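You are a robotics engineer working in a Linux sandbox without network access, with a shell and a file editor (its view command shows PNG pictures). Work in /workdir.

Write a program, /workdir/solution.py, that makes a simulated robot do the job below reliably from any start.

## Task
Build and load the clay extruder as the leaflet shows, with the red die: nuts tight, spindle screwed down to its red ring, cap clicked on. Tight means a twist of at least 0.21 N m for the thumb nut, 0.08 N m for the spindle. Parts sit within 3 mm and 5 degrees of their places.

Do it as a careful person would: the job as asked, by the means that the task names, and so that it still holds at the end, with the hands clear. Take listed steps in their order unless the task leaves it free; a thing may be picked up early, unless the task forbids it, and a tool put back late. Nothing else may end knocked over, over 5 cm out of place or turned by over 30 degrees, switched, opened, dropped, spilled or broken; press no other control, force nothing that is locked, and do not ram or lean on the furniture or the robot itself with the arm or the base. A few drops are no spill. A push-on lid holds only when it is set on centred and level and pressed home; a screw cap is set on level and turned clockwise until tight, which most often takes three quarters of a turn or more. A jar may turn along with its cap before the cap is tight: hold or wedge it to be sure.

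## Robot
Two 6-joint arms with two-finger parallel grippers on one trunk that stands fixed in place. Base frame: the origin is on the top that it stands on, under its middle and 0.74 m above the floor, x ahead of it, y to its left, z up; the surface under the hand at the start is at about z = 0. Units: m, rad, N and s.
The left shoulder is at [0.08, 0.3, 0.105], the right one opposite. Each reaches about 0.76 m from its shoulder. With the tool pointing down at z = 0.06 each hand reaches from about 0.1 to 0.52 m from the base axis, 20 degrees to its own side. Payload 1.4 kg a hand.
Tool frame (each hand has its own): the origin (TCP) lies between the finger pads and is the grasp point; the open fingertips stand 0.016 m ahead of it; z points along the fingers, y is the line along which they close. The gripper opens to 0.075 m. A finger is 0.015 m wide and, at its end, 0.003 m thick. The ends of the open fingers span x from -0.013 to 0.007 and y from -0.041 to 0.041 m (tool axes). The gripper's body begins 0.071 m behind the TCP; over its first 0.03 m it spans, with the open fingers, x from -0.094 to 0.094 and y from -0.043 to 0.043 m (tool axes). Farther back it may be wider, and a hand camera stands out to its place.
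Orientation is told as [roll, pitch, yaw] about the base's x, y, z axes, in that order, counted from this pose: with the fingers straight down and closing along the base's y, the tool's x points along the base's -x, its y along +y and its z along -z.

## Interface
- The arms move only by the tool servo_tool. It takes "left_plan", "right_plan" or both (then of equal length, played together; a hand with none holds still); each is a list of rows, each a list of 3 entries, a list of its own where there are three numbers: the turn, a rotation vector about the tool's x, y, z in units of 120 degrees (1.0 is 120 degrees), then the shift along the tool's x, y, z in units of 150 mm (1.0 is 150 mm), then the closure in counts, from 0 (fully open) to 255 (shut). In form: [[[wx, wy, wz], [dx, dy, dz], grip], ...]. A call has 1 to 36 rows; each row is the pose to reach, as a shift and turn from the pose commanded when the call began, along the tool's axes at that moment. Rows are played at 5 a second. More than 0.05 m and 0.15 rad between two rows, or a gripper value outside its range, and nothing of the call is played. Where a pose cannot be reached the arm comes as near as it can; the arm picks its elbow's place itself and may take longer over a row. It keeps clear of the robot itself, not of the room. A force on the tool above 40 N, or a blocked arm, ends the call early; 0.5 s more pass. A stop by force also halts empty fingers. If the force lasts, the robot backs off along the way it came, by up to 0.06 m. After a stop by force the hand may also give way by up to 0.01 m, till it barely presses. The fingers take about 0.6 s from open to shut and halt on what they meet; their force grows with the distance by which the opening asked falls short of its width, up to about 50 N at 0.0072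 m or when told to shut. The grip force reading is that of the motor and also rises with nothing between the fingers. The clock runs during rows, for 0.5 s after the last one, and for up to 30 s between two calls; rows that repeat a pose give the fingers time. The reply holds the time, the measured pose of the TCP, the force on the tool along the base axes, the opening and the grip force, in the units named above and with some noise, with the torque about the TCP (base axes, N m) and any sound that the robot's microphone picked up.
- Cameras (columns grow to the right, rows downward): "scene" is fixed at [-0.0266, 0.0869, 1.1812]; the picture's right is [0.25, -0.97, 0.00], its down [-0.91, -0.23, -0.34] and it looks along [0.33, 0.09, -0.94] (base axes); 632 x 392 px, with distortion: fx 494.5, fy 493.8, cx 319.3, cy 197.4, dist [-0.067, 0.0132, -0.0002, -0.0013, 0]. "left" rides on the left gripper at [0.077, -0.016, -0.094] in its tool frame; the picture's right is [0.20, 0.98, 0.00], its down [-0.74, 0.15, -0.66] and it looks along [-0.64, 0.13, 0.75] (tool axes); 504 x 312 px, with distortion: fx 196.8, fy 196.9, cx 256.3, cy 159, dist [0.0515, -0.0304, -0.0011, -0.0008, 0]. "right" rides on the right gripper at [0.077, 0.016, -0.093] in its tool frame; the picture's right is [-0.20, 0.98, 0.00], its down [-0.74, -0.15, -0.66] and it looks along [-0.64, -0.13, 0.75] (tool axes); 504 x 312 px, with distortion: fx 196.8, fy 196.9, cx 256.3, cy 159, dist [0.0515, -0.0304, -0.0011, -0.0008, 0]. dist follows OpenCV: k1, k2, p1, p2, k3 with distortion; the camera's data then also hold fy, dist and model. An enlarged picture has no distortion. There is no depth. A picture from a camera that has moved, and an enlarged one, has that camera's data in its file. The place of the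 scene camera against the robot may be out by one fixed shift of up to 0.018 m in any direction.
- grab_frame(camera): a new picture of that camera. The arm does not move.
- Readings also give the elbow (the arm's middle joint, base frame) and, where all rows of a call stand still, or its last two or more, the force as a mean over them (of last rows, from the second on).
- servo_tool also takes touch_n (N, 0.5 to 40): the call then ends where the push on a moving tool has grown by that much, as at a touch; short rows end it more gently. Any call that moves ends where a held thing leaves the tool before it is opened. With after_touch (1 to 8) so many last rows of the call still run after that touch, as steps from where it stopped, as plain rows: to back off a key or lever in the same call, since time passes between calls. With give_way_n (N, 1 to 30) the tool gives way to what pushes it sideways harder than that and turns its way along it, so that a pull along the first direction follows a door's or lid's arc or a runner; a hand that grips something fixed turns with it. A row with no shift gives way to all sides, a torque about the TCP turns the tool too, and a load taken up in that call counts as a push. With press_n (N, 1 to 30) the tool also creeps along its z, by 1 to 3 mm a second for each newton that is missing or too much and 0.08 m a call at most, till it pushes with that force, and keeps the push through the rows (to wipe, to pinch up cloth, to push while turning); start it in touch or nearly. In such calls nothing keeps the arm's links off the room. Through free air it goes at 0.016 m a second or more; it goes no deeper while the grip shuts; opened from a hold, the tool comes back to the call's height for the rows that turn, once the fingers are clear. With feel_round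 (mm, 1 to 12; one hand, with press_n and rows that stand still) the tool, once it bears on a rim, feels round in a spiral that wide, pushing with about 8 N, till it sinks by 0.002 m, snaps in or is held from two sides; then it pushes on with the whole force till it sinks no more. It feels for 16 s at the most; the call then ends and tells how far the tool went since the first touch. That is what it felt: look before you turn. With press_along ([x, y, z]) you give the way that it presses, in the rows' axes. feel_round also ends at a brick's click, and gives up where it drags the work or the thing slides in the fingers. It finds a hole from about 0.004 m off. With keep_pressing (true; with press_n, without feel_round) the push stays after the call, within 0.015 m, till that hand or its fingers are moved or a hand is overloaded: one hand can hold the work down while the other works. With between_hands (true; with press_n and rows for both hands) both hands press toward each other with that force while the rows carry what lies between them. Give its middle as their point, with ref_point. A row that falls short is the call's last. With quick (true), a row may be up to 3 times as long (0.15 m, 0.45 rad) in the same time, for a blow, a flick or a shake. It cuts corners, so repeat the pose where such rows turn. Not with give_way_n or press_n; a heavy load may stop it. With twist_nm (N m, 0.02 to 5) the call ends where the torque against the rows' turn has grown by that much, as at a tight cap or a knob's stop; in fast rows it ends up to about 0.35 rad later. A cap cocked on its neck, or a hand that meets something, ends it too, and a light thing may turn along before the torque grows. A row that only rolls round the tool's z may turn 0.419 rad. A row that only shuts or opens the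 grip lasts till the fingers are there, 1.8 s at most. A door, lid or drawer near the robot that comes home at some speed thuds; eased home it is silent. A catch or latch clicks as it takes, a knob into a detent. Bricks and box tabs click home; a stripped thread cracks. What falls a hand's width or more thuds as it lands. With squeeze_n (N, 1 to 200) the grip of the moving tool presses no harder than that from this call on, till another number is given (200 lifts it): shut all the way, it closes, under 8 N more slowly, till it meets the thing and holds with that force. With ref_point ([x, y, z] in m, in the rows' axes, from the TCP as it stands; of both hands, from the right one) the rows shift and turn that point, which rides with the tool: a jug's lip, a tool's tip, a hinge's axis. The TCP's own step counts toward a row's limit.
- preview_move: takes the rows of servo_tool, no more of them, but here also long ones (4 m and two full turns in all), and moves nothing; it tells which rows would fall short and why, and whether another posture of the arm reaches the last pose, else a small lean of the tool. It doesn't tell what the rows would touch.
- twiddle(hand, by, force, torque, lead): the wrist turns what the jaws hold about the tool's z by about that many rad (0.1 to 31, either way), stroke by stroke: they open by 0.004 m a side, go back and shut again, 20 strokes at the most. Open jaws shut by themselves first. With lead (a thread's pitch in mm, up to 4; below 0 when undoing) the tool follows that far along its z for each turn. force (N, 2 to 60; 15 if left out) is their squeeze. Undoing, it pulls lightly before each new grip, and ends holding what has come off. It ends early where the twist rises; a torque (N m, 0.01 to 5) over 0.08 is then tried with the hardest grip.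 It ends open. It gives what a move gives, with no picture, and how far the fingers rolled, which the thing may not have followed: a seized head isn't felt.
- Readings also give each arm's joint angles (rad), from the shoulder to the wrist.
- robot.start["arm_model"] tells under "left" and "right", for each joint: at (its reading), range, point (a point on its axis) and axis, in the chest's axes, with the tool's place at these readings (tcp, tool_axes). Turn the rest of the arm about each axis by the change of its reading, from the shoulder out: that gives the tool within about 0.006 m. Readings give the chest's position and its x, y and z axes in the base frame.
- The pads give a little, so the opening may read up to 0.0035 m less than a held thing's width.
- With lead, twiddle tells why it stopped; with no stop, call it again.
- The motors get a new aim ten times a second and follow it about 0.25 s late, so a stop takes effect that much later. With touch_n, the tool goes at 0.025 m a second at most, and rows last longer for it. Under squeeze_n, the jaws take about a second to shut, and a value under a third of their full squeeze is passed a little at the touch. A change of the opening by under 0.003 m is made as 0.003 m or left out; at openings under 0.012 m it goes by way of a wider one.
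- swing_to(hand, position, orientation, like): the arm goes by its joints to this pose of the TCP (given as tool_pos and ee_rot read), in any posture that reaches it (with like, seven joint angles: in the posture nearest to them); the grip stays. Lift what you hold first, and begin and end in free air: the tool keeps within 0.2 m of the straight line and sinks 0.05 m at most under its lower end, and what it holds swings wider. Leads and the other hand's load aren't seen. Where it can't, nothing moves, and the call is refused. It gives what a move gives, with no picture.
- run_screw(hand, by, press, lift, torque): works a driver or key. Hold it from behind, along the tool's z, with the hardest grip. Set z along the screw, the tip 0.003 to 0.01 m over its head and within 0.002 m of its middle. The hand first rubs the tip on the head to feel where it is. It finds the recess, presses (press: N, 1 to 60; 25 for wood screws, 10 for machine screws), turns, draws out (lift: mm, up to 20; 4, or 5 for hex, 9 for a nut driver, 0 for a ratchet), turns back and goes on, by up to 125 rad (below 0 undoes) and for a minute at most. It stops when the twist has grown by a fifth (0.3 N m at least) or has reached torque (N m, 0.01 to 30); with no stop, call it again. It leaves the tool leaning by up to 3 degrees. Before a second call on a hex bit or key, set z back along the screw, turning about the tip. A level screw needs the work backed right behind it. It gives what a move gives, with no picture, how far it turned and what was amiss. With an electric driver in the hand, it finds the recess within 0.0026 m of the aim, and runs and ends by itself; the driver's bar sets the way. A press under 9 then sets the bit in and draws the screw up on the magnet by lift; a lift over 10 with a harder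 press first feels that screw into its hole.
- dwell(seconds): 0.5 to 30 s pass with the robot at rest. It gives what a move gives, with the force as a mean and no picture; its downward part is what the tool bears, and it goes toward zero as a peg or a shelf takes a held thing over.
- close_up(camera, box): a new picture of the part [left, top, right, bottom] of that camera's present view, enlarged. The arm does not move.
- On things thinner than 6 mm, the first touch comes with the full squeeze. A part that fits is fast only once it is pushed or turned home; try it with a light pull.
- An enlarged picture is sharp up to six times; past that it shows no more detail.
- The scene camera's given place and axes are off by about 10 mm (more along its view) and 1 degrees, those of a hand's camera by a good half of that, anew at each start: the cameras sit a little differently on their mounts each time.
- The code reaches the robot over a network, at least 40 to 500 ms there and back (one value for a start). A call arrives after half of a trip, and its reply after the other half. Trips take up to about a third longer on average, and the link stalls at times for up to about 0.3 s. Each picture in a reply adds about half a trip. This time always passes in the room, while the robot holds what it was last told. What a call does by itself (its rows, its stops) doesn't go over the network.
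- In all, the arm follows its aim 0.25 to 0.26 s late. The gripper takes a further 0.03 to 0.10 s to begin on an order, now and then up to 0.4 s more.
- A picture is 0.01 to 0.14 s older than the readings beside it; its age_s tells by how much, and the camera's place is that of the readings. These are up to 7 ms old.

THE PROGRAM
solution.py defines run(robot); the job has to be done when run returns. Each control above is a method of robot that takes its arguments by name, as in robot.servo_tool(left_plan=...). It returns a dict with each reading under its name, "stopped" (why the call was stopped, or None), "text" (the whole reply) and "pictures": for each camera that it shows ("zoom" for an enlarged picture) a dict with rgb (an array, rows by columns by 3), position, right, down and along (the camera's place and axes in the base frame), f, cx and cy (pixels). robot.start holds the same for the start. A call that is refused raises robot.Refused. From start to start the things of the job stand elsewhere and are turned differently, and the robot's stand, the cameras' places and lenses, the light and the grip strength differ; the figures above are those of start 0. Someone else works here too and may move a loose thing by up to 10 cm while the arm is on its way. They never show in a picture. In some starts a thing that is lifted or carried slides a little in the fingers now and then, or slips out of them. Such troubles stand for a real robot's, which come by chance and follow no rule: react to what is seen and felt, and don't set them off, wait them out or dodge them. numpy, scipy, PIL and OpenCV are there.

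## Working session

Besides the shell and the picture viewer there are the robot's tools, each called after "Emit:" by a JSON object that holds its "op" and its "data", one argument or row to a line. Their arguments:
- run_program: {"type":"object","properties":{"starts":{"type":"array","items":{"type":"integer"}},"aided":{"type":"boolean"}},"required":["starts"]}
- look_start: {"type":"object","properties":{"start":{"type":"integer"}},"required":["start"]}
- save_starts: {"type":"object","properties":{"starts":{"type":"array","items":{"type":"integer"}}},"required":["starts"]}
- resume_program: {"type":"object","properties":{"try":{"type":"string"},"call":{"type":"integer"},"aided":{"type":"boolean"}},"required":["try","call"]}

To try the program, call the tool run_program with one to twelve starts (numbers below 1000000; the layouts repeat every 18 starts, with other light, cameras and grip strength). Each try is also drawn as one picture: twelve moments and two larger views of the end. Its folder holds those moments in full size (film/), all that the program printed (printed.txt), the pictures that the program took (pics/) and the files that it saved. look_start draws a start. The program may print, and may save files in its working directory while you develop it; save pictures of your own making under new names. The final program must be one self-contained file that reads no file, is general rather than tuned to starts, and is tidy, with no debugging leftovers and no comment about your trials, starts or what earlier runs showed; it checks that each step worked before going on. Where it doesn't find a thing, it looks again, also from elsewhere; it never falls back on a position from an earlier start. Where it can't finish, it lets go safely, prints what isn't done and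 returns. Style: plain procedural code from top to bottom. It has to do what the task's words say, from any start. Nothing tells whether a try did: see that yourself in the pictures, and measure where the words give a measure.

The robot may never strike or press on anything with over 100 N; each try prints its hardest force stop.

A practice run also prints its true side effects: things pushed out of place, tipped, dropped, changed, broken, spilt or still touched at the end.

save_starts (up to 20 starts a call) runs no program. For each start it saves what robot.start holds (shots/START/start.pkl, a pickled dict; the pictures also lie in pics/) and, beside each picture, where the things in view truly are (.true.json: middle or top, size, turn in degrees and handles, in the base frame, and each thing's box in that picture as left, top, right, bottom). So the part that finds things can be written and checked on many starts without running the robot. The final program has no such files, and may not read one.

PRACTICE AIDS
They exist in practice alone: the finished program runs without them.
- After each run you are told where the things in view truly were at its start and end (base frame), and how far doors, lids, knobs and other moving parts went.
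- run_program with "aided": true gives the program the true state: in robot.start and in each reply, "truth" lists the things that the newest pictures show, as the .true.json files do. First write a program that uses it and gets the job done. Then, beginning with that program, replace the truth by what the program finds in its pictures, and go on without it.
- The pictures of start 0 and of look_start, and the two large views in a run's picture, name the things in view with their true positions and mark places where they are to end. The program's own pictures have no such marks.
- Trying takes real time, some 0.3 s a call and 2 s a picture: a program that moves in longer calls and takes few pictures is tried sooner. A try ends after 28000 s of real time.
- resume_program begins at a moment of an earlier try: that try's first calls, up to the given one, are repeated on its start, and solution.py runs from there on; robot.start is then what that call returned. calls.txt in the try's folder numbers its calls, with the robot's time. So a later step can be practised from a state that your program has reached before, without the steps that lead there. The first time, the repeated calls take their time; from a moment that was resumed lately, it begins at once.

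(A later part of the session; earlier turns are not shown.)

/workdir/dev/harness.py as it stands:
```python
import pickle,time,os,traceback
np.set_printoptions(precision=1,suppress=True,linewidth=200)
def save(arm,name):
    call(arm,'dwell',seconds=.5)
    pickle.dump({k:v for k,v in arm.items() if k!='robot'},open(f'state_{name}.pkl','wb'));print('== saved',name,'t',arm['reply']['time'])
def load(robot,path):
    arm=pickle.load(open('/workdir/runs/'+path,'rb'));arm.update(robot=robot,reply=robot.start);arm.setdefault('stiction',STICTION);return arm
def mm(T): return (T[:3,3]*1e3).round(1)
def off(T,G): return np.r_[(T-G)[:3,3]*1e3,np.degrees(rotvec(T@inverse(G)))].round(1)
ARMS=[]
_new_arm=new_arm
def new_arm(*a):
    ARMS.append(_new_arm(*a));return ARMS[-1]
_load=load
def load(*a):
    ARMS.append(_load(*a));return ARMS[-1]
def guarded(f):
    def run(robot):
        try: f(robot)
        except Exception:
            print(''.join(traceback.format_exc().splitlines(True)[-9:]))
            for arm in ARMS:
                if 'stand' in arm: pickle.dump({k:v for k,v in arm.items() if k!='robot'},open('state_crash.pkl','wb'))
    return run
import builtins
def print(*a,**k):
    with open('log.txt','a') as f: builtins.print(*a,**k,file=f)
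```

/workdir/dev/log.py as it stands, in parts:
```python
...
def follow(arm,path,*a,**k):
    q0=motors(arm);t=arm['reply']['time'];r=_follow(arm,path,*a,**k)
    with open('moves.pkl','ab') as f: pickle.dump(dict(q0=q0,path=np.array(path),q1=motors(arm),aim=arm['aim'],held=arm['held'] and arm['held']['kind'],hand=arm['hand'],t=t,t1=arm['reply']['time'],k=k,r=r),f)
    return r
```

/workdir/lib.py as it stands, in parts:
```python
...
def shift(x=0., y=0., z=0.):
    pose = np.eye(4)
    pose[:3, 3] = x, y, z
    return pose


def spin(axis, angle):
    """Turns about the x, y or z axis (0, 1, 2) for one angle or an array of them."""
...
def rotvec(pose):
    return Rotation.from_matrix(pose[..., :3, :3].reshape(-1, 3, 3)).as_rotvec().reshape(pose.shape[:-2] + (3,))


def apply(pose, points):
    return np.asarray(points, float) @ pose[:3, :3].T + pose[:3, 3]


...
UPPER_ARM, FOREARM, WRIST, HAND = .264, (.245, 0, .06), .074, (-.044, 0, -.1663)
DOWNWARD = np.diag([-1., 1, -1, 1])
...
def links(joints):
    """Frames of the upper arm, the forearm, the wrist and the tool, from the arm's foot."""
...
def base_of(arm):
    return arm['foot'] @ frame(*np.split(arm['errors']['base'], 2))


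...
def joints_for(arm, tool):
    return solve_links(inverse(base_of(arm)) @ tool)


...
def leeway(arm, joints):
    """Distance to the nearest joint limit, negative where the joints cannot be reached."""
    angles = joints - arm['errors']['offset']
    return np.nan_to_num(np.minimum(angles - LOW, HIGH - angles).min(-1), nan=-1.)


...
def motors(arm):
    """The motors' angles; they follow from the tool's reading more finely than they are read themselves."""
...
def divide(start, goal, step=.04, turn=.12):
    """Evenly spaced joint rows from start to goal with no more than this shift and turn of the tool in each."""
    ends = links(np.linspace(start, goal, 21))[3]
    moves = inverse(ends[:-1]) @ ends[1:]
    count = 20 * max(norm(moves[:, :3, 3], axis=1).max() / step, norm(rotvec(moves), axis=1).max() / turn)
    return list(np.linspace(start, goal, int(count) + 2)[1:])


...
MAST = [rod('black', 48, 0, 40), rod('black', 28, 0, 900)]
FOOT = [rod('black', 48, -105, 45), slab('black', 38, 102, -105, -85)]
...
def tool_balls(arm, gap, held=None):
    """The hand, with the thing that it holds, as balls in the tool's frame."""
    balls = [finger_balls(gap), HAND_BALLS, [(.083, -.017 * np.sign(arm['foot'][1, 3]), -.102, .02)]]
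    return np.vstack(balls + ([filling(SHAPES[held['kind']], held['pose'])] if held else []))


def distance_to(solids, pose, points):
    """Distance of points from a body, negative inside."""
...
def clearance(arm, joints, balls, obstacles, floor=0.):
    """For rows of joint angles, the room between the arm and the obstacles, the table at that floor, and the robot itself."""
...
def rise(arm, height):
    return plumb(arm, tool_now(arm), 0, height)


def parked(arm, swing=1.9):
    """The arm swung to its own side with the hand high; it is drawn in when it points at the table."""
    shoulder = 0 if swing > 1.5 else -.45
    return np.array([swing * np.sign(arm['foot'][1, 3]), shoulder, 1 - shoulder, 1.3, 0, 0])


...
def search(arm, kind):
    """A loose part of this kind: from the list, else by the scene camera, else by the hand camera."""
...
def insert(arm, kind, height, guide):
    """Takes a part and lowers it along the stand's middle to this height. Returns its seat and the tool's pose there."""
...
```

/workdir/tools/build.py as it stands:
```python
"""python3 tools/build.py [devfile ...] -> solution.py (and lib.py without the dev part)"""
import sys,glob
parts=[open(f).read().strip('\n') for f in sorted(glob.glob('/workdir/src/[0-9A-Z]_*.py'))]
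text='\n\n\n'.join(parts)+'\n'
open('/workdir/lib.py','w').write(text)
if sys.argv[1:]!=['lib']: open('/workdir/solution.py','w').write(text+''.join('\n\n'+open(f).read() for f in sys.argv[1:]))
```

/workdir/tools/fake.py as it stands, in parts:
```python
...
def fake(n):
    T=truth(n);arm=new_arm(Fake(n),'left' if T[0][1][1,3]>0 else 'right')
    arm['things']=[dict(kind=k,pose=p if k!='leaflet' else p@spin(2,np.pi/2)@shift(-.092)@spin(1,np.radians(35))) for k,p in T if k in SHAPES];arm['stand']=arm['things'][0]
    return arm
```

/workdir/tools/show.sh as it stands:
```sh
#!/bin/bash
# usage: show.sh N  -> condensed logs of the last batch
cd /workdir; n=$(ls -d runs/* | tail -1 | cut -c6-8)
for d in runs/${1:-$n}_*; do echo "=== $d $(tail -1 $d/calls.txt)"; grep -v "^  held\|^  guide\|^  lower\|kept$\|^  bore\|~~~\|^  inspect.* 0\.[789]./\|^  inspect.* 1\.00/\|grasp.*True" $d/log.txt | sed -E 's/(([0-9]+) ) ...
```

```bash
cd /workdir && tools/show.sh 042 260 | head -120; ls runs/042_start1/film | head -20; cat dev/t2.py | head -40; cat tools/mv.py tools/fake.py
```

```text
=== runs/042_start1 633 1121.0 s servo_tool
# calibrate 57.4 # seat_die 161.7 
  laid [  49.4 -610.    26.4]
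# seat_barrel 282.7 # load_slug 346.6 # load_slug 405.9 # seat_piston 454.4 # seat_crosshead 510.8 # fasten_nut 564.0 
120.. 119 120.. 119 120 119 9! 23!   inspect nut [-0.7  0.  -3.4 -0.6  0.4  0. ] 0.91/101 [([0.133, -0.207, 0.008], 108.0, 0), ([0.36, -0.144, 0.189], 42.0, 0)]
# fasten_nut 1038.1 
  at travel < grasp < take < screw_in < fasten_nut t 1054.7
Setback: the arm was stopped on its way (out of reach).
  at travel < grasp < take < screw_in < fasten_nut t 1069.4
Setback: the arm was stopped on its way (out of reach).
  at travel < grasp < take < screw_in < fasten_nut t 1084.6
Setback: the arm was stopped on its way (out of reach).
  at travel < grasp < take < screw_in < fasten_nut t 1100.2
Setback: the arm was stopped on its way (out of reach).
  at travel < grasp < take < screw_in < fasten_nut t 1116.0
Setback: the arm was stopped on its way (out of reach).
Stopping: a step has failed again and again.
# stand_back 1116.0 
Not done: the second nut, the spindle, the handle, the turn of the handle, the cap.
=== runs/042_start3 877 1909.9 s servo_tool
# calibrate 21.2 # seat_die 154.8 # seat_barrel 207.1 # load_slug 251.0 # load_slug 297.9 # seat_piston 349.2 # seat_crosshead 404.3 
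  not seen spindle FORGOTTEN
# fasten_nut 455.1 
116 115 116 115 115 116.. 115 116 117~ 66~ 43!   inspect nut [ 0.1  0.  -0.8 -0.5  0.7 -0. ] 0.99/109 [([0.216, -0.382, 0.008], -29.0, 0), ([0.36, -0.244, 0.189], -36.0, 0)]
# fasten_nut 905.0 
116 116 115 116.. 115 116.. 71! 83!   inspect nut [ 0.1 -0.7 -1.   0.9  0.3 -0. ] 0.97/106 [([0.36, -0.356, 0.189], 34.0, 0), ([0.36, -0.244, 0.189], -36.0, 0)]
# fasten_spindle 1356.6 
  laid [ 128.  -111.2   20.5]
120 99! 120 20! 110!   guide crosshead [-0.5  0.  -0.5] 0.89/56
  ring 12.0 [([0.359, -0.3, 0.224], 164.0, 0)]
  at fasten_spindle t 1527.8
Setback: the red ring of the spindle is not at the crosshead.
  STOP stopped in row 6 (right hand): the force on the tool passed its limit  1533.4
Setback: the arm was stopped on its way (stopped in row 6 (right hand): the force on the tool passed its limit at 40 N (the readings are from after the stop); the commanded pose is now the measured one).
  not seen cap FORGOTTEN
  not seen bag FORGOTTEN
  at search < take < screw_in < fasten_spindle t 1699.0
Setback: the spindle is not to be found.
  not seen cap FORGOTTEN
  STOP stopped in row 18 (right hand): the force on the tool passed its limit 1750.5
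  at travel < point_camera < overlook < search < take < screw_in < fasten_spindle t 1751.5
Setback: the arm was stopped on its way (stopped in row 18 (right hand): the force on the tool passed its limit at 44 N (the readings are from after the stop); the commanded pose is now the measured one).
  not seen cap FORGOTTEN
  not seen bag FORGOTTEN
  at search < take < screw_in < fasten_spindle t 1902.5
Setback: the spindle is not to be found.
Stopping: a step has failed again and again.
# stand_back 1902.5 
Not done: the spindle, the handle, the turn of the handle, the cap.
=== runs/042_start7 1032 1496.3 s servo_tool
# calibrate 16.8 # seat_die 164.2 
  STOP stopped in row 5 (left hand): the held thing left the tool; the comman 214.4
  at measure_held < grasp < take < insert < seat_die t 215.5
Setback: the die is no longer between the fingers.
# seat_barrel 315.1 # load_slug 372.2 # load_slug 448.1 
  STOP stopped in row 7 (left hand): the held thing left the tool; the comman 487.8
  at travel < bring < insert < load_slug t 489.0
Setback: the arm was stopped on its way (stopped in row 7 (left hand): the held thing left the tool; the commanded pose is now the measured one).
  not seen slug FORGOTTEN
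  not seen slug FORGOTTEN
  grasp 510 slug False lean 8 [476.3 349.6   0. ] gap 56.8
  at search < take < insert < load_slug t 721.2
Setback: the slug is not to be found.
  at search < take < insert < load_slug t 914.4
Setback: the slug is not to be found.
  at search < take < insert < load_slug t 1105.7
Setback: the slug is not to be found.
  not seen slug FORGOTTEN
  not seen slug FORGOTTEN
  not seen slug FORGOTTEN
  grasp 1194 slug False lean 8 [476.6 348.7   0. ] gap 59.2
  not seen slug FORGOTTEN
  grasp 1281 slug False lean 8 [476.4 349.2   0. ] gap 59.2
  at search < take < insert < load_slug t 1486.3
Setback: the slug is not to be found.
Stopping: a step has failed again and again.
# stand_back 1486.3 
Not done: the second slug, the piston, the crosshead, the first nut, the second nut, the spindle, the handle, the turn of the handle, the cap.
=== runs/042_start8 2 1.8 s swing_to
Stopping: a pose is out of reach.
Not done: the calibration, the red die, the barrel, the first slug, the second slug, the piston, the crosshead, the first nut, the second nut, the spindle, the handle, the turn of the handle, the cap.
00_0s.png
01_37s.png
02_74s.png
03_131s.png
04_190s.png
05_275s.png
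06_383s.png
07_524s.png
08_720s.png
09_847s.png
10_991s.png
11_1121s.png
def run(robot):
    arm=load(robot,'040_start1/state_cap.pkl');call(arm,'dwell',seconds=.5);anchor(arm);goal=arm['goal'];seat=arm['seat']
    class R:
        def __getattr__(s,n): return getattr(robot,n)
        def servo_tool(s,**k):
            r=robot.servo_tool(**k)
            x=[k for k in r if not k.startswith(('left','right','chest','trut','pict','text','time','stopped'))]
            if x or 'click' in r['text']: print('    reply',x,[l for l in r['text'].split('\n') if not l.startswith(('left','right','chest'))])
            return r
    arm['robot']=R()
    def show(tag,kind,axis):
        r=arm['reply'];look(arm,arm['hand'],[axis[:3,3]+[0,0,.01]],.025);_pic({},'s');print(' ',tag,off(tool_now(arm)@arm['held']['pose'],axis),reading(arm,'wrist_force'),[t for t in _truth(arm,kind) if t[0][2]>.1],_truth(arm,'spindle'))
    goal=shift(z=.002)@goal;glide(arm,goal);show(0,'cap',seat)
    for f in (4,8,12,16,20,25,30):
        r=follow(arm,aims_for(arm,[goal]),push=f);show((f,r),'cap',seat)
    glide(arm,goal);show(0,'cap',seat)
    follow(arm,aims_for(arm,[goal]),push=-4);show('pull','cap',seat);glide(arm,goal)
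    leave(arm);inspect(arm,'cap',seat)
run=guarded(run)
import pickle,sys
import numpy as np
np.set_printoptions(precision=2,suppress=True,linewidth=200)
def moves(d):
    f=open('/workdir/runs/'+d+'/moves.pkl','rb');M=[]
    while 1:
        try: M.append(pickle.load(f))
        except EOFError: return M
from dv import *
class Fake:
    def __init__(s,n):
        s.start=pickle.load(open(f'/workdir/shots/{n}/start.pkl','rb'))
    def swing_to(s,**k): return s.start
def fake(n):
    T=truth(n);arm=new_arm(Fake(n),'left' if T[0][1][1,3]>0 else 'right')
    arm['things']=[dict(kind=k,pose=p if k!='leaflet' else p@spin(2,np.pi/2)@shift(-.092)@spin(1,np.radians(35))) for k,p in T if k in SHAPES];arm['stand']=arm['things'][0]
    return arm
```

View /workdir/runs/042_start1/film.png

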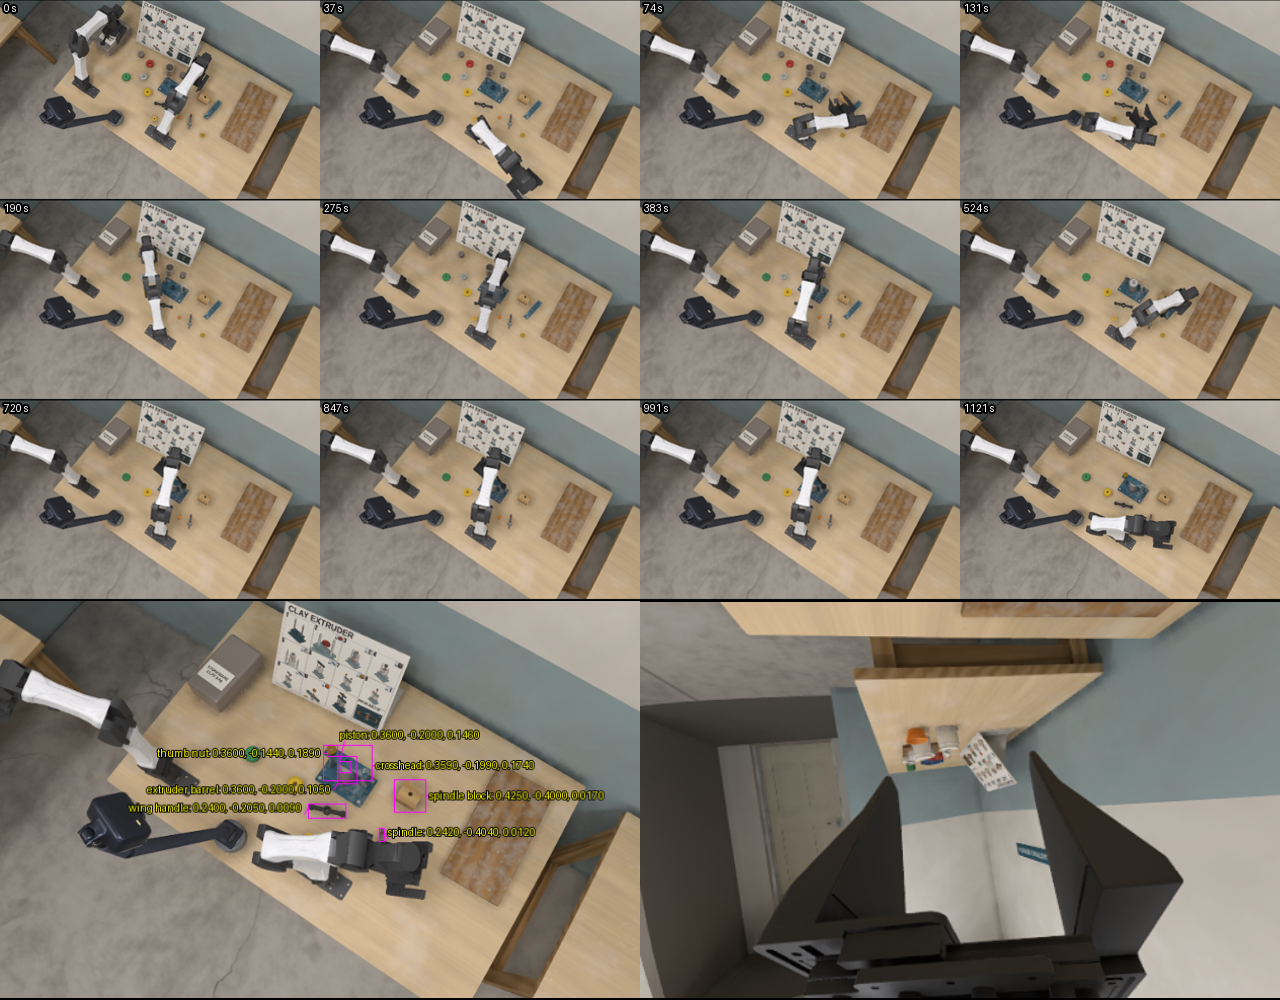

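```bash
cd /workdir && cat > /tmp/a.py <<'E'
import sys;sys.path.insert(0,'tools')
from mv import *
M=moves('042_start1')
bad=[m for m in M if m['r']=='out of reach']
m=bad[0];print(m['q0']);print(m['path']);print(m['q1'])
pickle.dump(m,open('/workdir/dev/bad.pkl','wb'))
E
python3 /tmp/a.py
cat > dev/t2.py <<'E'
def preview(arm,joints):
    moves=inverse(links(arm['aim'])[3])@links(np.array(joints))[3]
    rows=[[(rotvec(m)/np.radians(120)).tolist(),(m[:3,3]/.15).tolist(),0] for m in moves]
    return arm['robot'].preview_move(right_plan=rows)
def run(robot):
    arm=new_arm(robot,'right');rise(arm,.18)
    m=pickle.load(open('/workdir/dev/bad.pkl','rb'))
    follow(arm,divide(motors(arm),parked(arm,0)))
    follow(arm,divide(motors(arm),m['q0']))
    r=preview(arm,m['path']);print({k:v for k,v in r.items()})
    r=preview(arm,m['path'][-1:]);print(r['text'])
run=guarded(run)
E
python3 tools/build.py dev/harness.py dev/log.py dev/t2.py
```

```text
[ 0.95 -0.72  2.17  1.44 -0.01 -0.19]
[[ 1.09 -0.67  2.21  1.36 -0.07 -0.37]
 [ 1.22 -0.61  2.26  1.28 -0.13 -0.54]
 [ 1.25 -0.62  2.29  1.28 -0.17 -0.68]
 [ 1.28 -0.62  2.31  1.28 -0.2  -0.83]
 [ 1.31 -0.62  2.34  1.29 -0.24 -0.97]
 [ 1.35 -0.63  2.37  1.29 -0.27 -1.11]
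 [ 1.38 -0.63  2.4   1.3  -0.3  -1.25]
 [ 1.41 -0.63  2.43  1.3  -0.34 -1.39]
 [ 1.44 -0.64  2.46  1.31 -0.37 -1.54]
 [ 1.47 -0.64  2.49  1.31 -0.41 -1.68]
 [ 1.5  -0.64  2.52  1.31 -0.44 -1.82]]
[ 1.35 -0.63  2.37  1.31 -0.27 -1.11]
```

Emit:
{"op": "run_program", "data": {
  "starts": [1]
}}

```text
start 1: the program ran to its end; ended at 11 s after 6 calls; force stops 0; side effects: none; picture: runs/043_start1/film.png
truly, at the start (base frame, m): strap die middle [0.431, 0.033, 0.008], turned 131.0 degrees; extruder barrel middle [0.453, -0.112, 0.043], turned 117.0 degrees; clay slug middle [0.479, -0.2, 0.015], turned -93.0 degrees; clay slug middle [0.453, 0.118, 0.015], turned 112.0 degrees; piston middle [0.33, 0.013, 0.018], turned -92.0 degrees; crosshead middle [0.387, -0.485, 0.007], turned 170.0 degrees; wing handle middle [0.24, -0.205, 0.009], turned -71.0 degrees; thumb nut middle [0.133, -0.207, 0.008], turned 108.0 degrees; thumb nut middle [0.212, -0.513, 0.008], turned -87.0 degrees; spindle middle [0.242, -0.404, 0.012], turned -26.0 degrees; lock cap middle [0.229, -0.334, 0.009], turned 166.0 degrees; bagged clay middle [0.45, 0.35, 0.043], turned -94.0 degrees; spindle block middle [0.425, -0.4, 0.017], turned -90.0 degrees; coil die middle [0.265, 0.11, 0.008], turned -70.0 degrees; star die middle [0.255, -0.07, 0.008], turned -70.0 degrees; leaflet middle [0.633, 0.012, 0.133], turned -85.0 degrees
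truly, at the end (base frame, m): strap die middle [0.431, 0.033, 0.008], turned 131.0 degrees; extruder barrel middle [0.453, -0.112, 0.043], turned 117.0 degrees; clay slug middle [0.479, -0.2, 0.015], turned -93.0 degrees; clay slug middle [0.453, 0.118, 0.015], turned 112.0 degrees; piston middle [0.33, 0.013, 0.018], turned -92.0 degrees; crosshead middle [0.387, -0.485, 0.007], turned 170.0 degrees; wing handle middle [0.24, -0.205, 0.009], turned -71.0 degrees; thumb nut middle [0.133, -0.207, 0.008], turned 108.0 degrees; thumb nut middle [0.212, -0.513, 0.008], turned -87.0 degrees; spindle middle [0.242, -0.404, 0.012], turned -26.0 degrees; lock cap middle [0.229, -0.334, 0.009], turned 166.0 degrees; bagged clay middle [0.45, 0.35, 0.043], turned -94.0 degrees; star die middle [0.255, -0.07, 0.008], turned -70.0 degrees; coil die middle [0.265, 0.11, 0.008], turned -70.0 degrees; leaflet middle [0.633, 0.012, 0.133], turned -85.0 degrees; spindle block middle [0.425, -0.4, 0.017], turned -90.0 degrees
```

```bash
cd /workdir && cat $(ls -d runs/* | tail -1)/log.txt
```

```text
{'stopped': None, 'text': "right hand would fall short: row 8, 9, 10, 11 (row 8: the arm would meet the robot's body; short by 0.009 m and 0.14 rad; no clear posture reaches the last pose from here)", 'right hand would fall short': "row 8, 9, 10, 11 (row 8: the arm would meet the robot's body; short by 0.009 m and 0.14 rad; no clear posture reaches the last pose from here)", 'pictures': {}}
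right hand would fall short: row 1 (row 1: the arm would meet the robot's body; short by 0.046 m and 0.506 rad; no clear posture reaches the last pose from here)
```

```bash
cd /workdir && cat > dev/t2.py <<'E'
def preview(arm,joints):
    moves=inverse(links(arm['aim'])[3])@links(np.array(joints))[3]
    rows=[[(rotvec(m)/np.radians(120)).tolist(),(m[:3,3]/.15).tolist(),0] for m in moves]
    return arm['robot'].preview_move(**{arm['hand']+'_plan':rows})
def run(robot):
    arms=[new_arm(robot,h) for h in ('left','right')]
    for arm in arms:
        rise(arm,.18);follow(arm,divide(motors(arm),parked(arm,1.9)))
    arm=arms[1];arm['errors']['base']*=0
    home=np.array([0,-.3,1.6,1.2,0,0.]);follow(arm,divide(motors(arm),home))
    d=np.random.default_rng(int(abs(robot.start['left_tool_pos'][0])*1e4));out=[];balls=tool_balls(arm,.075)
    while len(out)<450:
        r=d.uniform(.05,.36);a=d.uniform(-2.4,2.4)
        T=shift(.06+r*np.cos(a),-.3+r*np.sin(a),d.uniform(.01,.25))@spin(2,d.uniform(-3.2,3.2))@spin(1,d.uniform(-1,.7))@DOWNWARD
        q=joints_for(arm,T)
        if leeway(arm,q)<.05: continue
        c=clearance(arm,q,balls,[],floor=-1)[0]/2.5
        if not -.02<c<.06: continue
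        mid=home.copy();mid[[0,5]]=q[[0,5]]*[.6,1]
        path=list(np.linspace(arm['aim'],mid,6)[1:])+list(np.linspace(mid,q,17)[1:])
        try: t=preview(arm,path)['text']
        except robot.Refused as e: t=str(e)
        out.append((np.array(path),t))
    pickle.dump(out,open('probe.pkl','wb'))
run=guarded(run)
E
python3 tools/build.py dev/harness.py dev/log.py dev/t2.py
```

```text
(no output)
```

Emit:
{"op": "run_program", "data": {
  "starts": [1]
}}

```text
start 1: the program ran to its end; ended at 129 s after 457 calls; force stops 0; side effects: none; picture: runs/044_start1/film.png
truly, at the start (base frame, m): strap die middle [0.431, 0.033, 0.008], turned 131.0 degrees; extruder barrel middle [0.453, -0.112, 0.043], turned 117.0 degrees; clay slug middle [0.479, -0.2, 0.015], turned -93.0 degrees; clay slug middle [0.453, 0.118, 0.015], turned 112.0 degrees; piston middle [0.33, 0.013, 0.018], turned -92.0 degrees; crosshead middle [0.387, -0.485, 0.007], turned 170.0 degrees; wing handle middle [0.24, -0.205, 0.009], turned -71.0 degrees; thumb nut middle [0.133, -0.207, 0.008], turned 108.0 degrees; thumb nut middle [0.212, -0.513, 0.008], turned -87.0 degrees; spindle middle [0.242, -0.404, 0.012], turned -26.0 degrees; lock cap middle [0.229, -0.334, 0.009], turned 166.0 degrees; bagged clay middle [0.45, 0.35, 0.043], turned -94.0 degrees; spindle block middle [0.425, -0.4, 0.017], turned -90.0 degrees; coil die middle [0.265, 0.11, 0.008], turned -70.0 degrees; star die middle [0.255, -0.07, 0.008], turned -70.0 degrees; leaflet middle [0.633, 0.012, 0.133], turned -85.0 degrees
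truly, at the end (base frame, m): strap die middle [0.431, 0.033, 0.008], turned 131.0 degrees; extruder barrel middle [0.453, -0.112, 0.043], turned 117.0 degrees; clay slug middle [0.479, -0.2, 0.015], turned -93.0 degrees; clay slug middle [0.453, 0.118, 0.015], turned 112.0 degrees; piston middle [0.33, 0.013, 0.018], turned -92.0 degrees; crosshead middle [0.387, -0.485, 0.007], turned 170.0 degrees; wing handle middle [0.24, -0.205, 0.009], turned -71.0 degrees; thumb nut middle [0.133, -0.207, 0.008], turned 108.0 degrees; thumb nut middle [0.212, -0.513, 0.008], turned -87.0 degrees; spindle middle [0.242, -0.404, 0.012], turned -26.0 degrees; lock cap middle [0.229, -0.334, 0.009], turned 166.0 degrees; spindle block middle [0.425, -0.4, 0.017], turned -90.0 degrees; star die middle [0.255, -0.07, 0.008], turned -70.0 degrees
```

```bash
cd /workdir; cat > /tmp/a.py <<'E'
import pickle,re,collections
P=pickle.load(open('runs/044_start1/probe.pkl','rb'))
print(collections.Counter(re.sub(r'[\d.]+(, )?','',t) for p,t in P).most_common())
E
python3 /tmp/a.py; cat runs/044_start1/log.txt
```

```text
[('every row is in reach', 272), ("right hand would fall short: row  (row : the arm would meet the robot's body; short by  m and  rad; no clear posture reaches the last pose from here)", 50), ("right hand would fall short: row  (row : the arm would meet the robot's body; short by  m and  rad; no clear posture reaches the last pose from here; it does with the tool turned by [-] rad about the base axes)", 36), ("right hand would fall short: row  (row : the arm would meet the robot's body; short by  m and  rad; another posture of the arm reaches the last pose)", 27), ("right hand would fall short: row  (row : the arm would meet the robot's body; short by  m and  rad; no clear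 posture reaches the last pose from here; it does with the tool turned by [] rad about the base axes)", 20), ("right hand would fall short: row  (row : the arm would meet the robot's body; short by  m and  rad; no clear posture reaches the last pose from here; it does with the tool turned by [--] rad about the base axes)", 16), ('right hand would fall short: row  (row : joint  at its end ( is at the shoulder); short by  m and  rad; another posture of the arm reaches the last pose)', 13), ("right hand would fall short: row  (row : the arm would meet the robot's body; short by  m and  rad; no clear posture reaches the last pose from here; it does with the tool turned by [---] rad about the base axes)", 9), ('right hand would fall short: row  (row : joint  at its end ( is at the shoulder); short by  m and  rad; no clear posture reaches the last pose from here; it does with the tool turned by [--] rad about the base axes)', 3), ('right hand would fall short: row  (row : joint  at its end ( is at the shoulder); short by  m and  rad; no clear posture reaches the last pose from here; it does with the tool turned by [-] rad about the base axes)', 2), ('right hand would fall short: row  (row : joint  at its end ( is at the shoulder); short by  m and  rad; no clear posture reaches the last pose from here; it does with the tool turned by [] rad about the base axes)', 2)]cat: runs/044_start1/log.txt: No such file or directory
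```

```bash
cd /workdir && cat > /tmp/a.py <<'E'
import sys;sys.path.insert(0,'tools');sys.path.insert(0,'.')
import pickle,re
from fake import *
np.set_printoptions(precision=0,suppress=True,linewidth=200)
arm=fake(1);arm['errors']['base']*=0
P=pickle.load(open('runs/044_start1/probe.pkl','rb'))
balls=tool_balls(arm,.075)
def parts(q):
    upper,fore,wrist,tool=[base_of(arm)@l for l in links(q)]
    hand=np.vstack([apply(tool,balls[:,:3]),apply(wrist,[(0,0,0),(0,0,-WRIST),(.05,0,-WRIST)])]);pts=np.vstack([hand,apply(fore,[(x,0,.06) for x in (.04,.09,.14,.19)])]);rad=np.r_[balls[:,3],[.045]*3,[.035]*4]
    m=distance_to(MAST,np.eye(4),pts)-rad;f=distance_to(FOOT,arm['foot'],pts)-rad
    u=norm(hand[:,None]-apply(upper,[(0,0,z) for z in (.06,.12,.18)]),axis=-1).min(1)-.038-rad[:-4]
    return np.array([m.min(),f.min(),u.min(),norm(fore[:2,3])-.12]),[m.argmin(),f.argmin(),u.argmin()],pts[[m.argmin(),f.argmin(),u.argmin()]]
good=[];bad=[]
for path,t in P:
    if 'joint' in t: continue
    k=re.search(r'\(row (\d+)',t)
    if k:
        i=int(k[1])-1;bad.append((path[i],float(re.search(r'by ([\d.]+) m',t)[1])));good+=list(path[max(0,i-2):i])
    else: good.append(path[-1])
print(len(balls))
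B=[(parts(q),s) for q,s in bad];G=[parts(q) for q in good]
B.sort(key=lambda b:-b[0][0].min())
for (d,i,p),s in B[:40]: print(d*1e3,i,'short',s,p[min(d.argmin(),2)]*1e3)
D=np.array([g[0] for g in G])
for j in range(4): print(j,'good',np.sort(D[:,j])[:30:2]*1e3,'bad',np.sort([b[0][0][j] for b in B if b[0][0].argmin()==j])[::-1][:20]*1e3)
pickle.dump((good,bad),open('dev/probe.pkl','wb'))
E
python3 /tmp/a.py
```

```text
82
[ 42.  41.  64. 305.] [np.int64(84), np.int64(61), np.int64(61)] short 0.016 [  50. -199.  138.]
[196.  39.  63.  85.] [np.int64(85), np.int64(49), np.int64(83)] short 0.011 [  73. -415.   70.]
[ 60.  30.  66. 143.] [np.int64(49), np.int64(0), np.int64(81)] short 0.005 [  81. -183.   48.]
[113.  29.  64. 296.] [np.int64(0), np.int64(7), np.int64(63)] short 0.007 [  56. -175.   39.]
[ 64.  28.  50. 297.] [np.int64(84), np.int64(63), np.int64(63)] short 0.016 [  32. -215.  140.]
[262.  27.  43. 160.] [np.int64(85), np.int64(55), np.int64(63)] short 0.013 [ 119. -364.  111.]
[160.  25.  45.  57.] [np.int64(85), np.int64(81), np.int64(81)] short 0.009 [ -24. -341.  151.]
[133.  25.  43. 197.] [np.int64(81), np.int64(52), np.int64(62)] short 0.006 [ 113. -233.  102.]
[223.  22.  61. 105.] [np.int64(85), np.int64(5), np.int64(63)] short 0.009 [  35. -404.   43.]
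[ 21.  22.  26. 217.] [np.int64(84), np.int64(1), np.int64(81)] short 0.019 [ 64. -69. 186.]
[222.  21.  38. 104.] [np.int64(85), np.int64(6), np.int64(80)] short 0.018 [  94. -362.   52.]
[ 78.  21.  51. 309.] [np.int64(7), np.int64(60), np.int64(62)] short 0.016 [  61. -218.  118.]
[145.  21.  57. 182.] [np.int64(7), np.int64(2), np.int64(62)] short 0.003 [ 110. -226.   39.]
[178.  21.  57.  85.] [np.int64(85), np.int64(63), np.int64(63)] short 0.005 [ 127. -346.  109.]
[ 54.  21.  50. 280.] [np.int64(84), np.int64(63), np.int64(63)] short 0.013 [  94. -226.  109.]
[ 53.  20.  35. 277.] [np.int64(84), np.int64(1), np.int64(81)] short 0.021 [  79. -202.   41.]
[159.  19.  45.  39.] [np.int64(85), np.int64(57), np.int64(83)] short 0.022 [  44. -378.   68.]
[227.  19.  57. 124.] [np.int64(85), np.int64(0), np.int64(62)] short 0.014 [  55. -404.   40.]
[355.  18.  20. 241.] [np.int64(81), np.int64(5), np.int64(81)] short 0.008 [  63. -411.   38.]
[212.  17.  63. 142.] [np.int64(85), np.int64(63), np.int64(83)] short 0.012 [ 135. -321.   87.]
[137.  16.  63.  20.] [np.int64(85), np.int64(81), np.int64(82)] short 0.013 [ 108. -369.   62.]
[213.  16.  41. 142.] [np.int64(85), np.int64(63), np.int64(63)] short 0.004 [  23. -366.  133.]
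[201.  16.  53. 232.] [np.int64(57), np.int64(63), np.int64(63)] short 0.012 [ 132. -275.   99.]
[ 87.  15.  68. 295.] [np.int64(53), np.int64(81), np.int64(82)] short 0.017 [  63. -213.   55.]
[166.  15.  54.  94.] [np.int64(85), np.int64(81), np.int64(81)] short 0.007 [ 129. -346.  118.]
[ 45.  14.  53. 361.] [np.int64(57), np.int64(81), np.int64(81)] short 0.011 [  30. -223.  110.]
[ 54.  14.  58. 357.] [np.int64(57), np.int64(81), np.int64(81)] short 0.009 [  23. -227.   93.]
[ 34.  14.  63. 273.] [np.int64(81), np.int64(8), np.int64(56)] short 0.004 [  84. -185.   29.]
[168.  13.  56. 194.] [np.int64(6), np.int64(56), np.int64(58)] short 0.013 [ 130. -277.   88.]
[ 27.  13.  50. 241.] [np.int64(84), np.int64(9), np.int64(81)] short 0.02 [ 107. -218.   31.]
[153.  12.  50. 291.] [np.int64(81), np.int64(62), np.int64(62)] short 0.018 [ 133. -294.  111.]
[ 29.  12.  55. 351.] [np.int64(1), np.int64(81), np.int64(82)] short 0.02 [  43. -220.   52.]
[ 99.  11.  23. 284.] [np.int64(84), np.int64(39), np.int64(81)] short 0.012 [  12. -255.  141.]
[125.  11.  45. 267.] [np.int64(81), np.int64(60), np.int64(58)] short 0.014 [ 119. -259.  114.]
[254.  11.  44. 130.] [np.int64(85), np.int64(54), np.int64(62)] short 0.013 [ 110. -351.   89.]
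[239.  11.  44. 150.] [np.int64(6), np.int64(62), np.int64(62)] short 0.012 [ 132. -300.   99.]
[247.  10.  35. 158.] [np.int64(6), np.int64(54), np.int64(62)] short 0.012 [ 130. -308.  100.]
[239.  10.  68. 119.] [np.int64(85), np.int64(4), np.int64(80)] short 0.01 [  83. -404.   31.]
[118.  10.  46. 344.] [np.int64(84), np.int64(62), np.int64(62)] short 0.016 [ 100. -242.  121.]
[235.  10.  26. 206.] [np.int64(57), np.int64(55), np.int64(81)] short 0.016 [ 127. -280.  118.]
0 good [-63. -59. -57. -51. -48. -47. -47. -45. -43. -41. -40. -39. -39. -38. -37.] bad [ 21.   5.   4.   3.   3.   1.  -1.  -1.  -3.  -4.  -5.  -5. -11. -12. -12. -16. -16. -17. -19. -22.]
1 good [-13.  -8.  -5.  -5.  -1.   2.   3.   4.   4.   5.   6.   6.   7.   8.   9.] bad [41. 39. 30. 29. 28. 27. 25. 25. 22. 21. 21. 21. 21. 21. 20. 19. 19. 18. 17. 16.]
2 good [-9. -3.  0.  0.  1.  2.  3.  5.  7.  8.  9.  9. 10. 11. 12.] bad [  9.  -0.  -1.  -3.  -4.  -5.  -6.  -7.  -7.  -9. -11. -13.]
3 good [-1. 16. 27. 32. 34. 41. 43. 45. 47. 51. 52. 54. 58. 58. 58.] bad []
```

```bash
cd /workdir && cat > /tmp/a.py <<'E'
import sys;sys.path.insert(0,'tools');sys.path.insert(0,'.')
import pickle,re
from fake import *
from scipy.optimize import minimize
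np.set_printoptions(precision=1,suppress=True,linewidth=200)
arm=fake(1);arm['errors']['base']*=0
good,bad=pickle.load(open('dev/probe.pkl','rb'))
Q=np.array(good+[b[0] for b in bad]);y=np.r_[np.ones(len(good)),-np.ones(len(bad))]
upper,fore,wrist,tool=[base_of(arm)@l for l in links(Q)]
def placed(link,local): return (np.array(local)[:,:3]/1e3@link[:,:3,:3].transpose(0,2,1)+link[:,None,:3,3])*1e3
balls=tool_balls(arm,.075)*1e3
def model(p,split=False):
    rf,top,hx,hy,pt,ru,rm,rb,zb,cx,cz,cr,wr=p
    B=np.vstack([balls,[(-44,0,zb,rb)],[(cx,17,cz,cr)]])
    pts=np.concatenate([placed(tool,B),placed(wrist,[(0,0,0),(0,0,-74),(50,0,-74)])],1);rad=np.r_[B[:,3],[wr]*3]
    l=pts-[60,-300,105]
    def box(a,b): return np.hypot(np.maximum(a,0),np.maximum(b,0))+np.minimum(np.maximum(a,b),0)
    f=box(np.hypot(l[...,0],l[...,1])-rf,l[...,2]-top)
    pl=box(box(abs(l[...,0])-hx,abs(l[...,1])-hy),l[...,2]-pt)
    u=norm(pts[:,:,None]-placed(upper,[(0,0,z) for z in (60,90,120,150,180)])[:,None],axis=-1).min(-1)-ru
    m=np.hypot(pts[...,0],pts[...,1])-rm
    r=np.array([(x-rad).min(1) for x in (f,pl,u,m)])
    return r if split else r.min(0)
p0=np.array([60,50,50,110,-75,40,28,45,-100,83,-102,22,45.])
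def loss(p): return (np.logaddexp(0,-y*model(p)/2)*np.where(y<0,2,1)).sum()+((p-p0)**2).sum()/800
r=minimize(loss,p0,method='Powell',options=dict(maxfev=1500));p=r.x;print(p,r.fun)
d=model(p);w=model(p,1).argmin(0)
for j in range(4): print(j,'good',np.sort(d[(y>0)&(w==j)])[:30:2],'bad',np.sort(d[(y<0)&(w==j)])[::-1][:15])
E
time python3 /tmp/a.py
```

```text
[  64.7   15.2   39.8  110.3  -47.3   34.2    2.2   34.1 -100.    83.1 -108.4   18.4   21.2] 801.3616732637128
0 good [-11.1  -4.9  -2.5  -2.2  -1.8  -0.7  -0.1   0.3   1.4   2.3   2.4   2.5   3.7   3.8   3.9] bad [15.4  4.3  4.1  1.   0.9  0.5  0.4 -1.1 -1.2 -2.2 -3.1 -3.2 -3.6 -3.9 -4. ]
1 good [-11.2  -9.3  -6.5  -4.1  -2.5  -0.4   0.1   0.5   1.3   1.6   2.5   3.    3.5   3.7   4.1] bad [13.   5.6  4.6  3.8  2.4  0.8  0.6 -0.  -1.  -3.5 -3.5 -4.  -4.6 -5.2 -5.4]
2 good [-5.6 -1.2  1.5  1.9  2.2  2.7  5.   6.6  9.3 10.4 10.8 11.1 13.4 13.9 15.1] bad [  4.8   2.9   0.5  -2.8  -5.4  -6.1  -7.5  -8.1  -9.3 -12.2]
3 good [-19.1 -16.4 -14.  -13.6 -13.  -12.8 -12.2 -10.9 -10.8  -9.6  -9.3  -8.8  -8.4  -7.   -6.4] bad [31.3 31.  30.1 29.8 29.1 28.1 27.4 26.9 21.4 20.9 20.7 17.3 14.9 13.9 10.1]
real	0m16.224s
user	0m14.103s
sys	0m1.858s
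```

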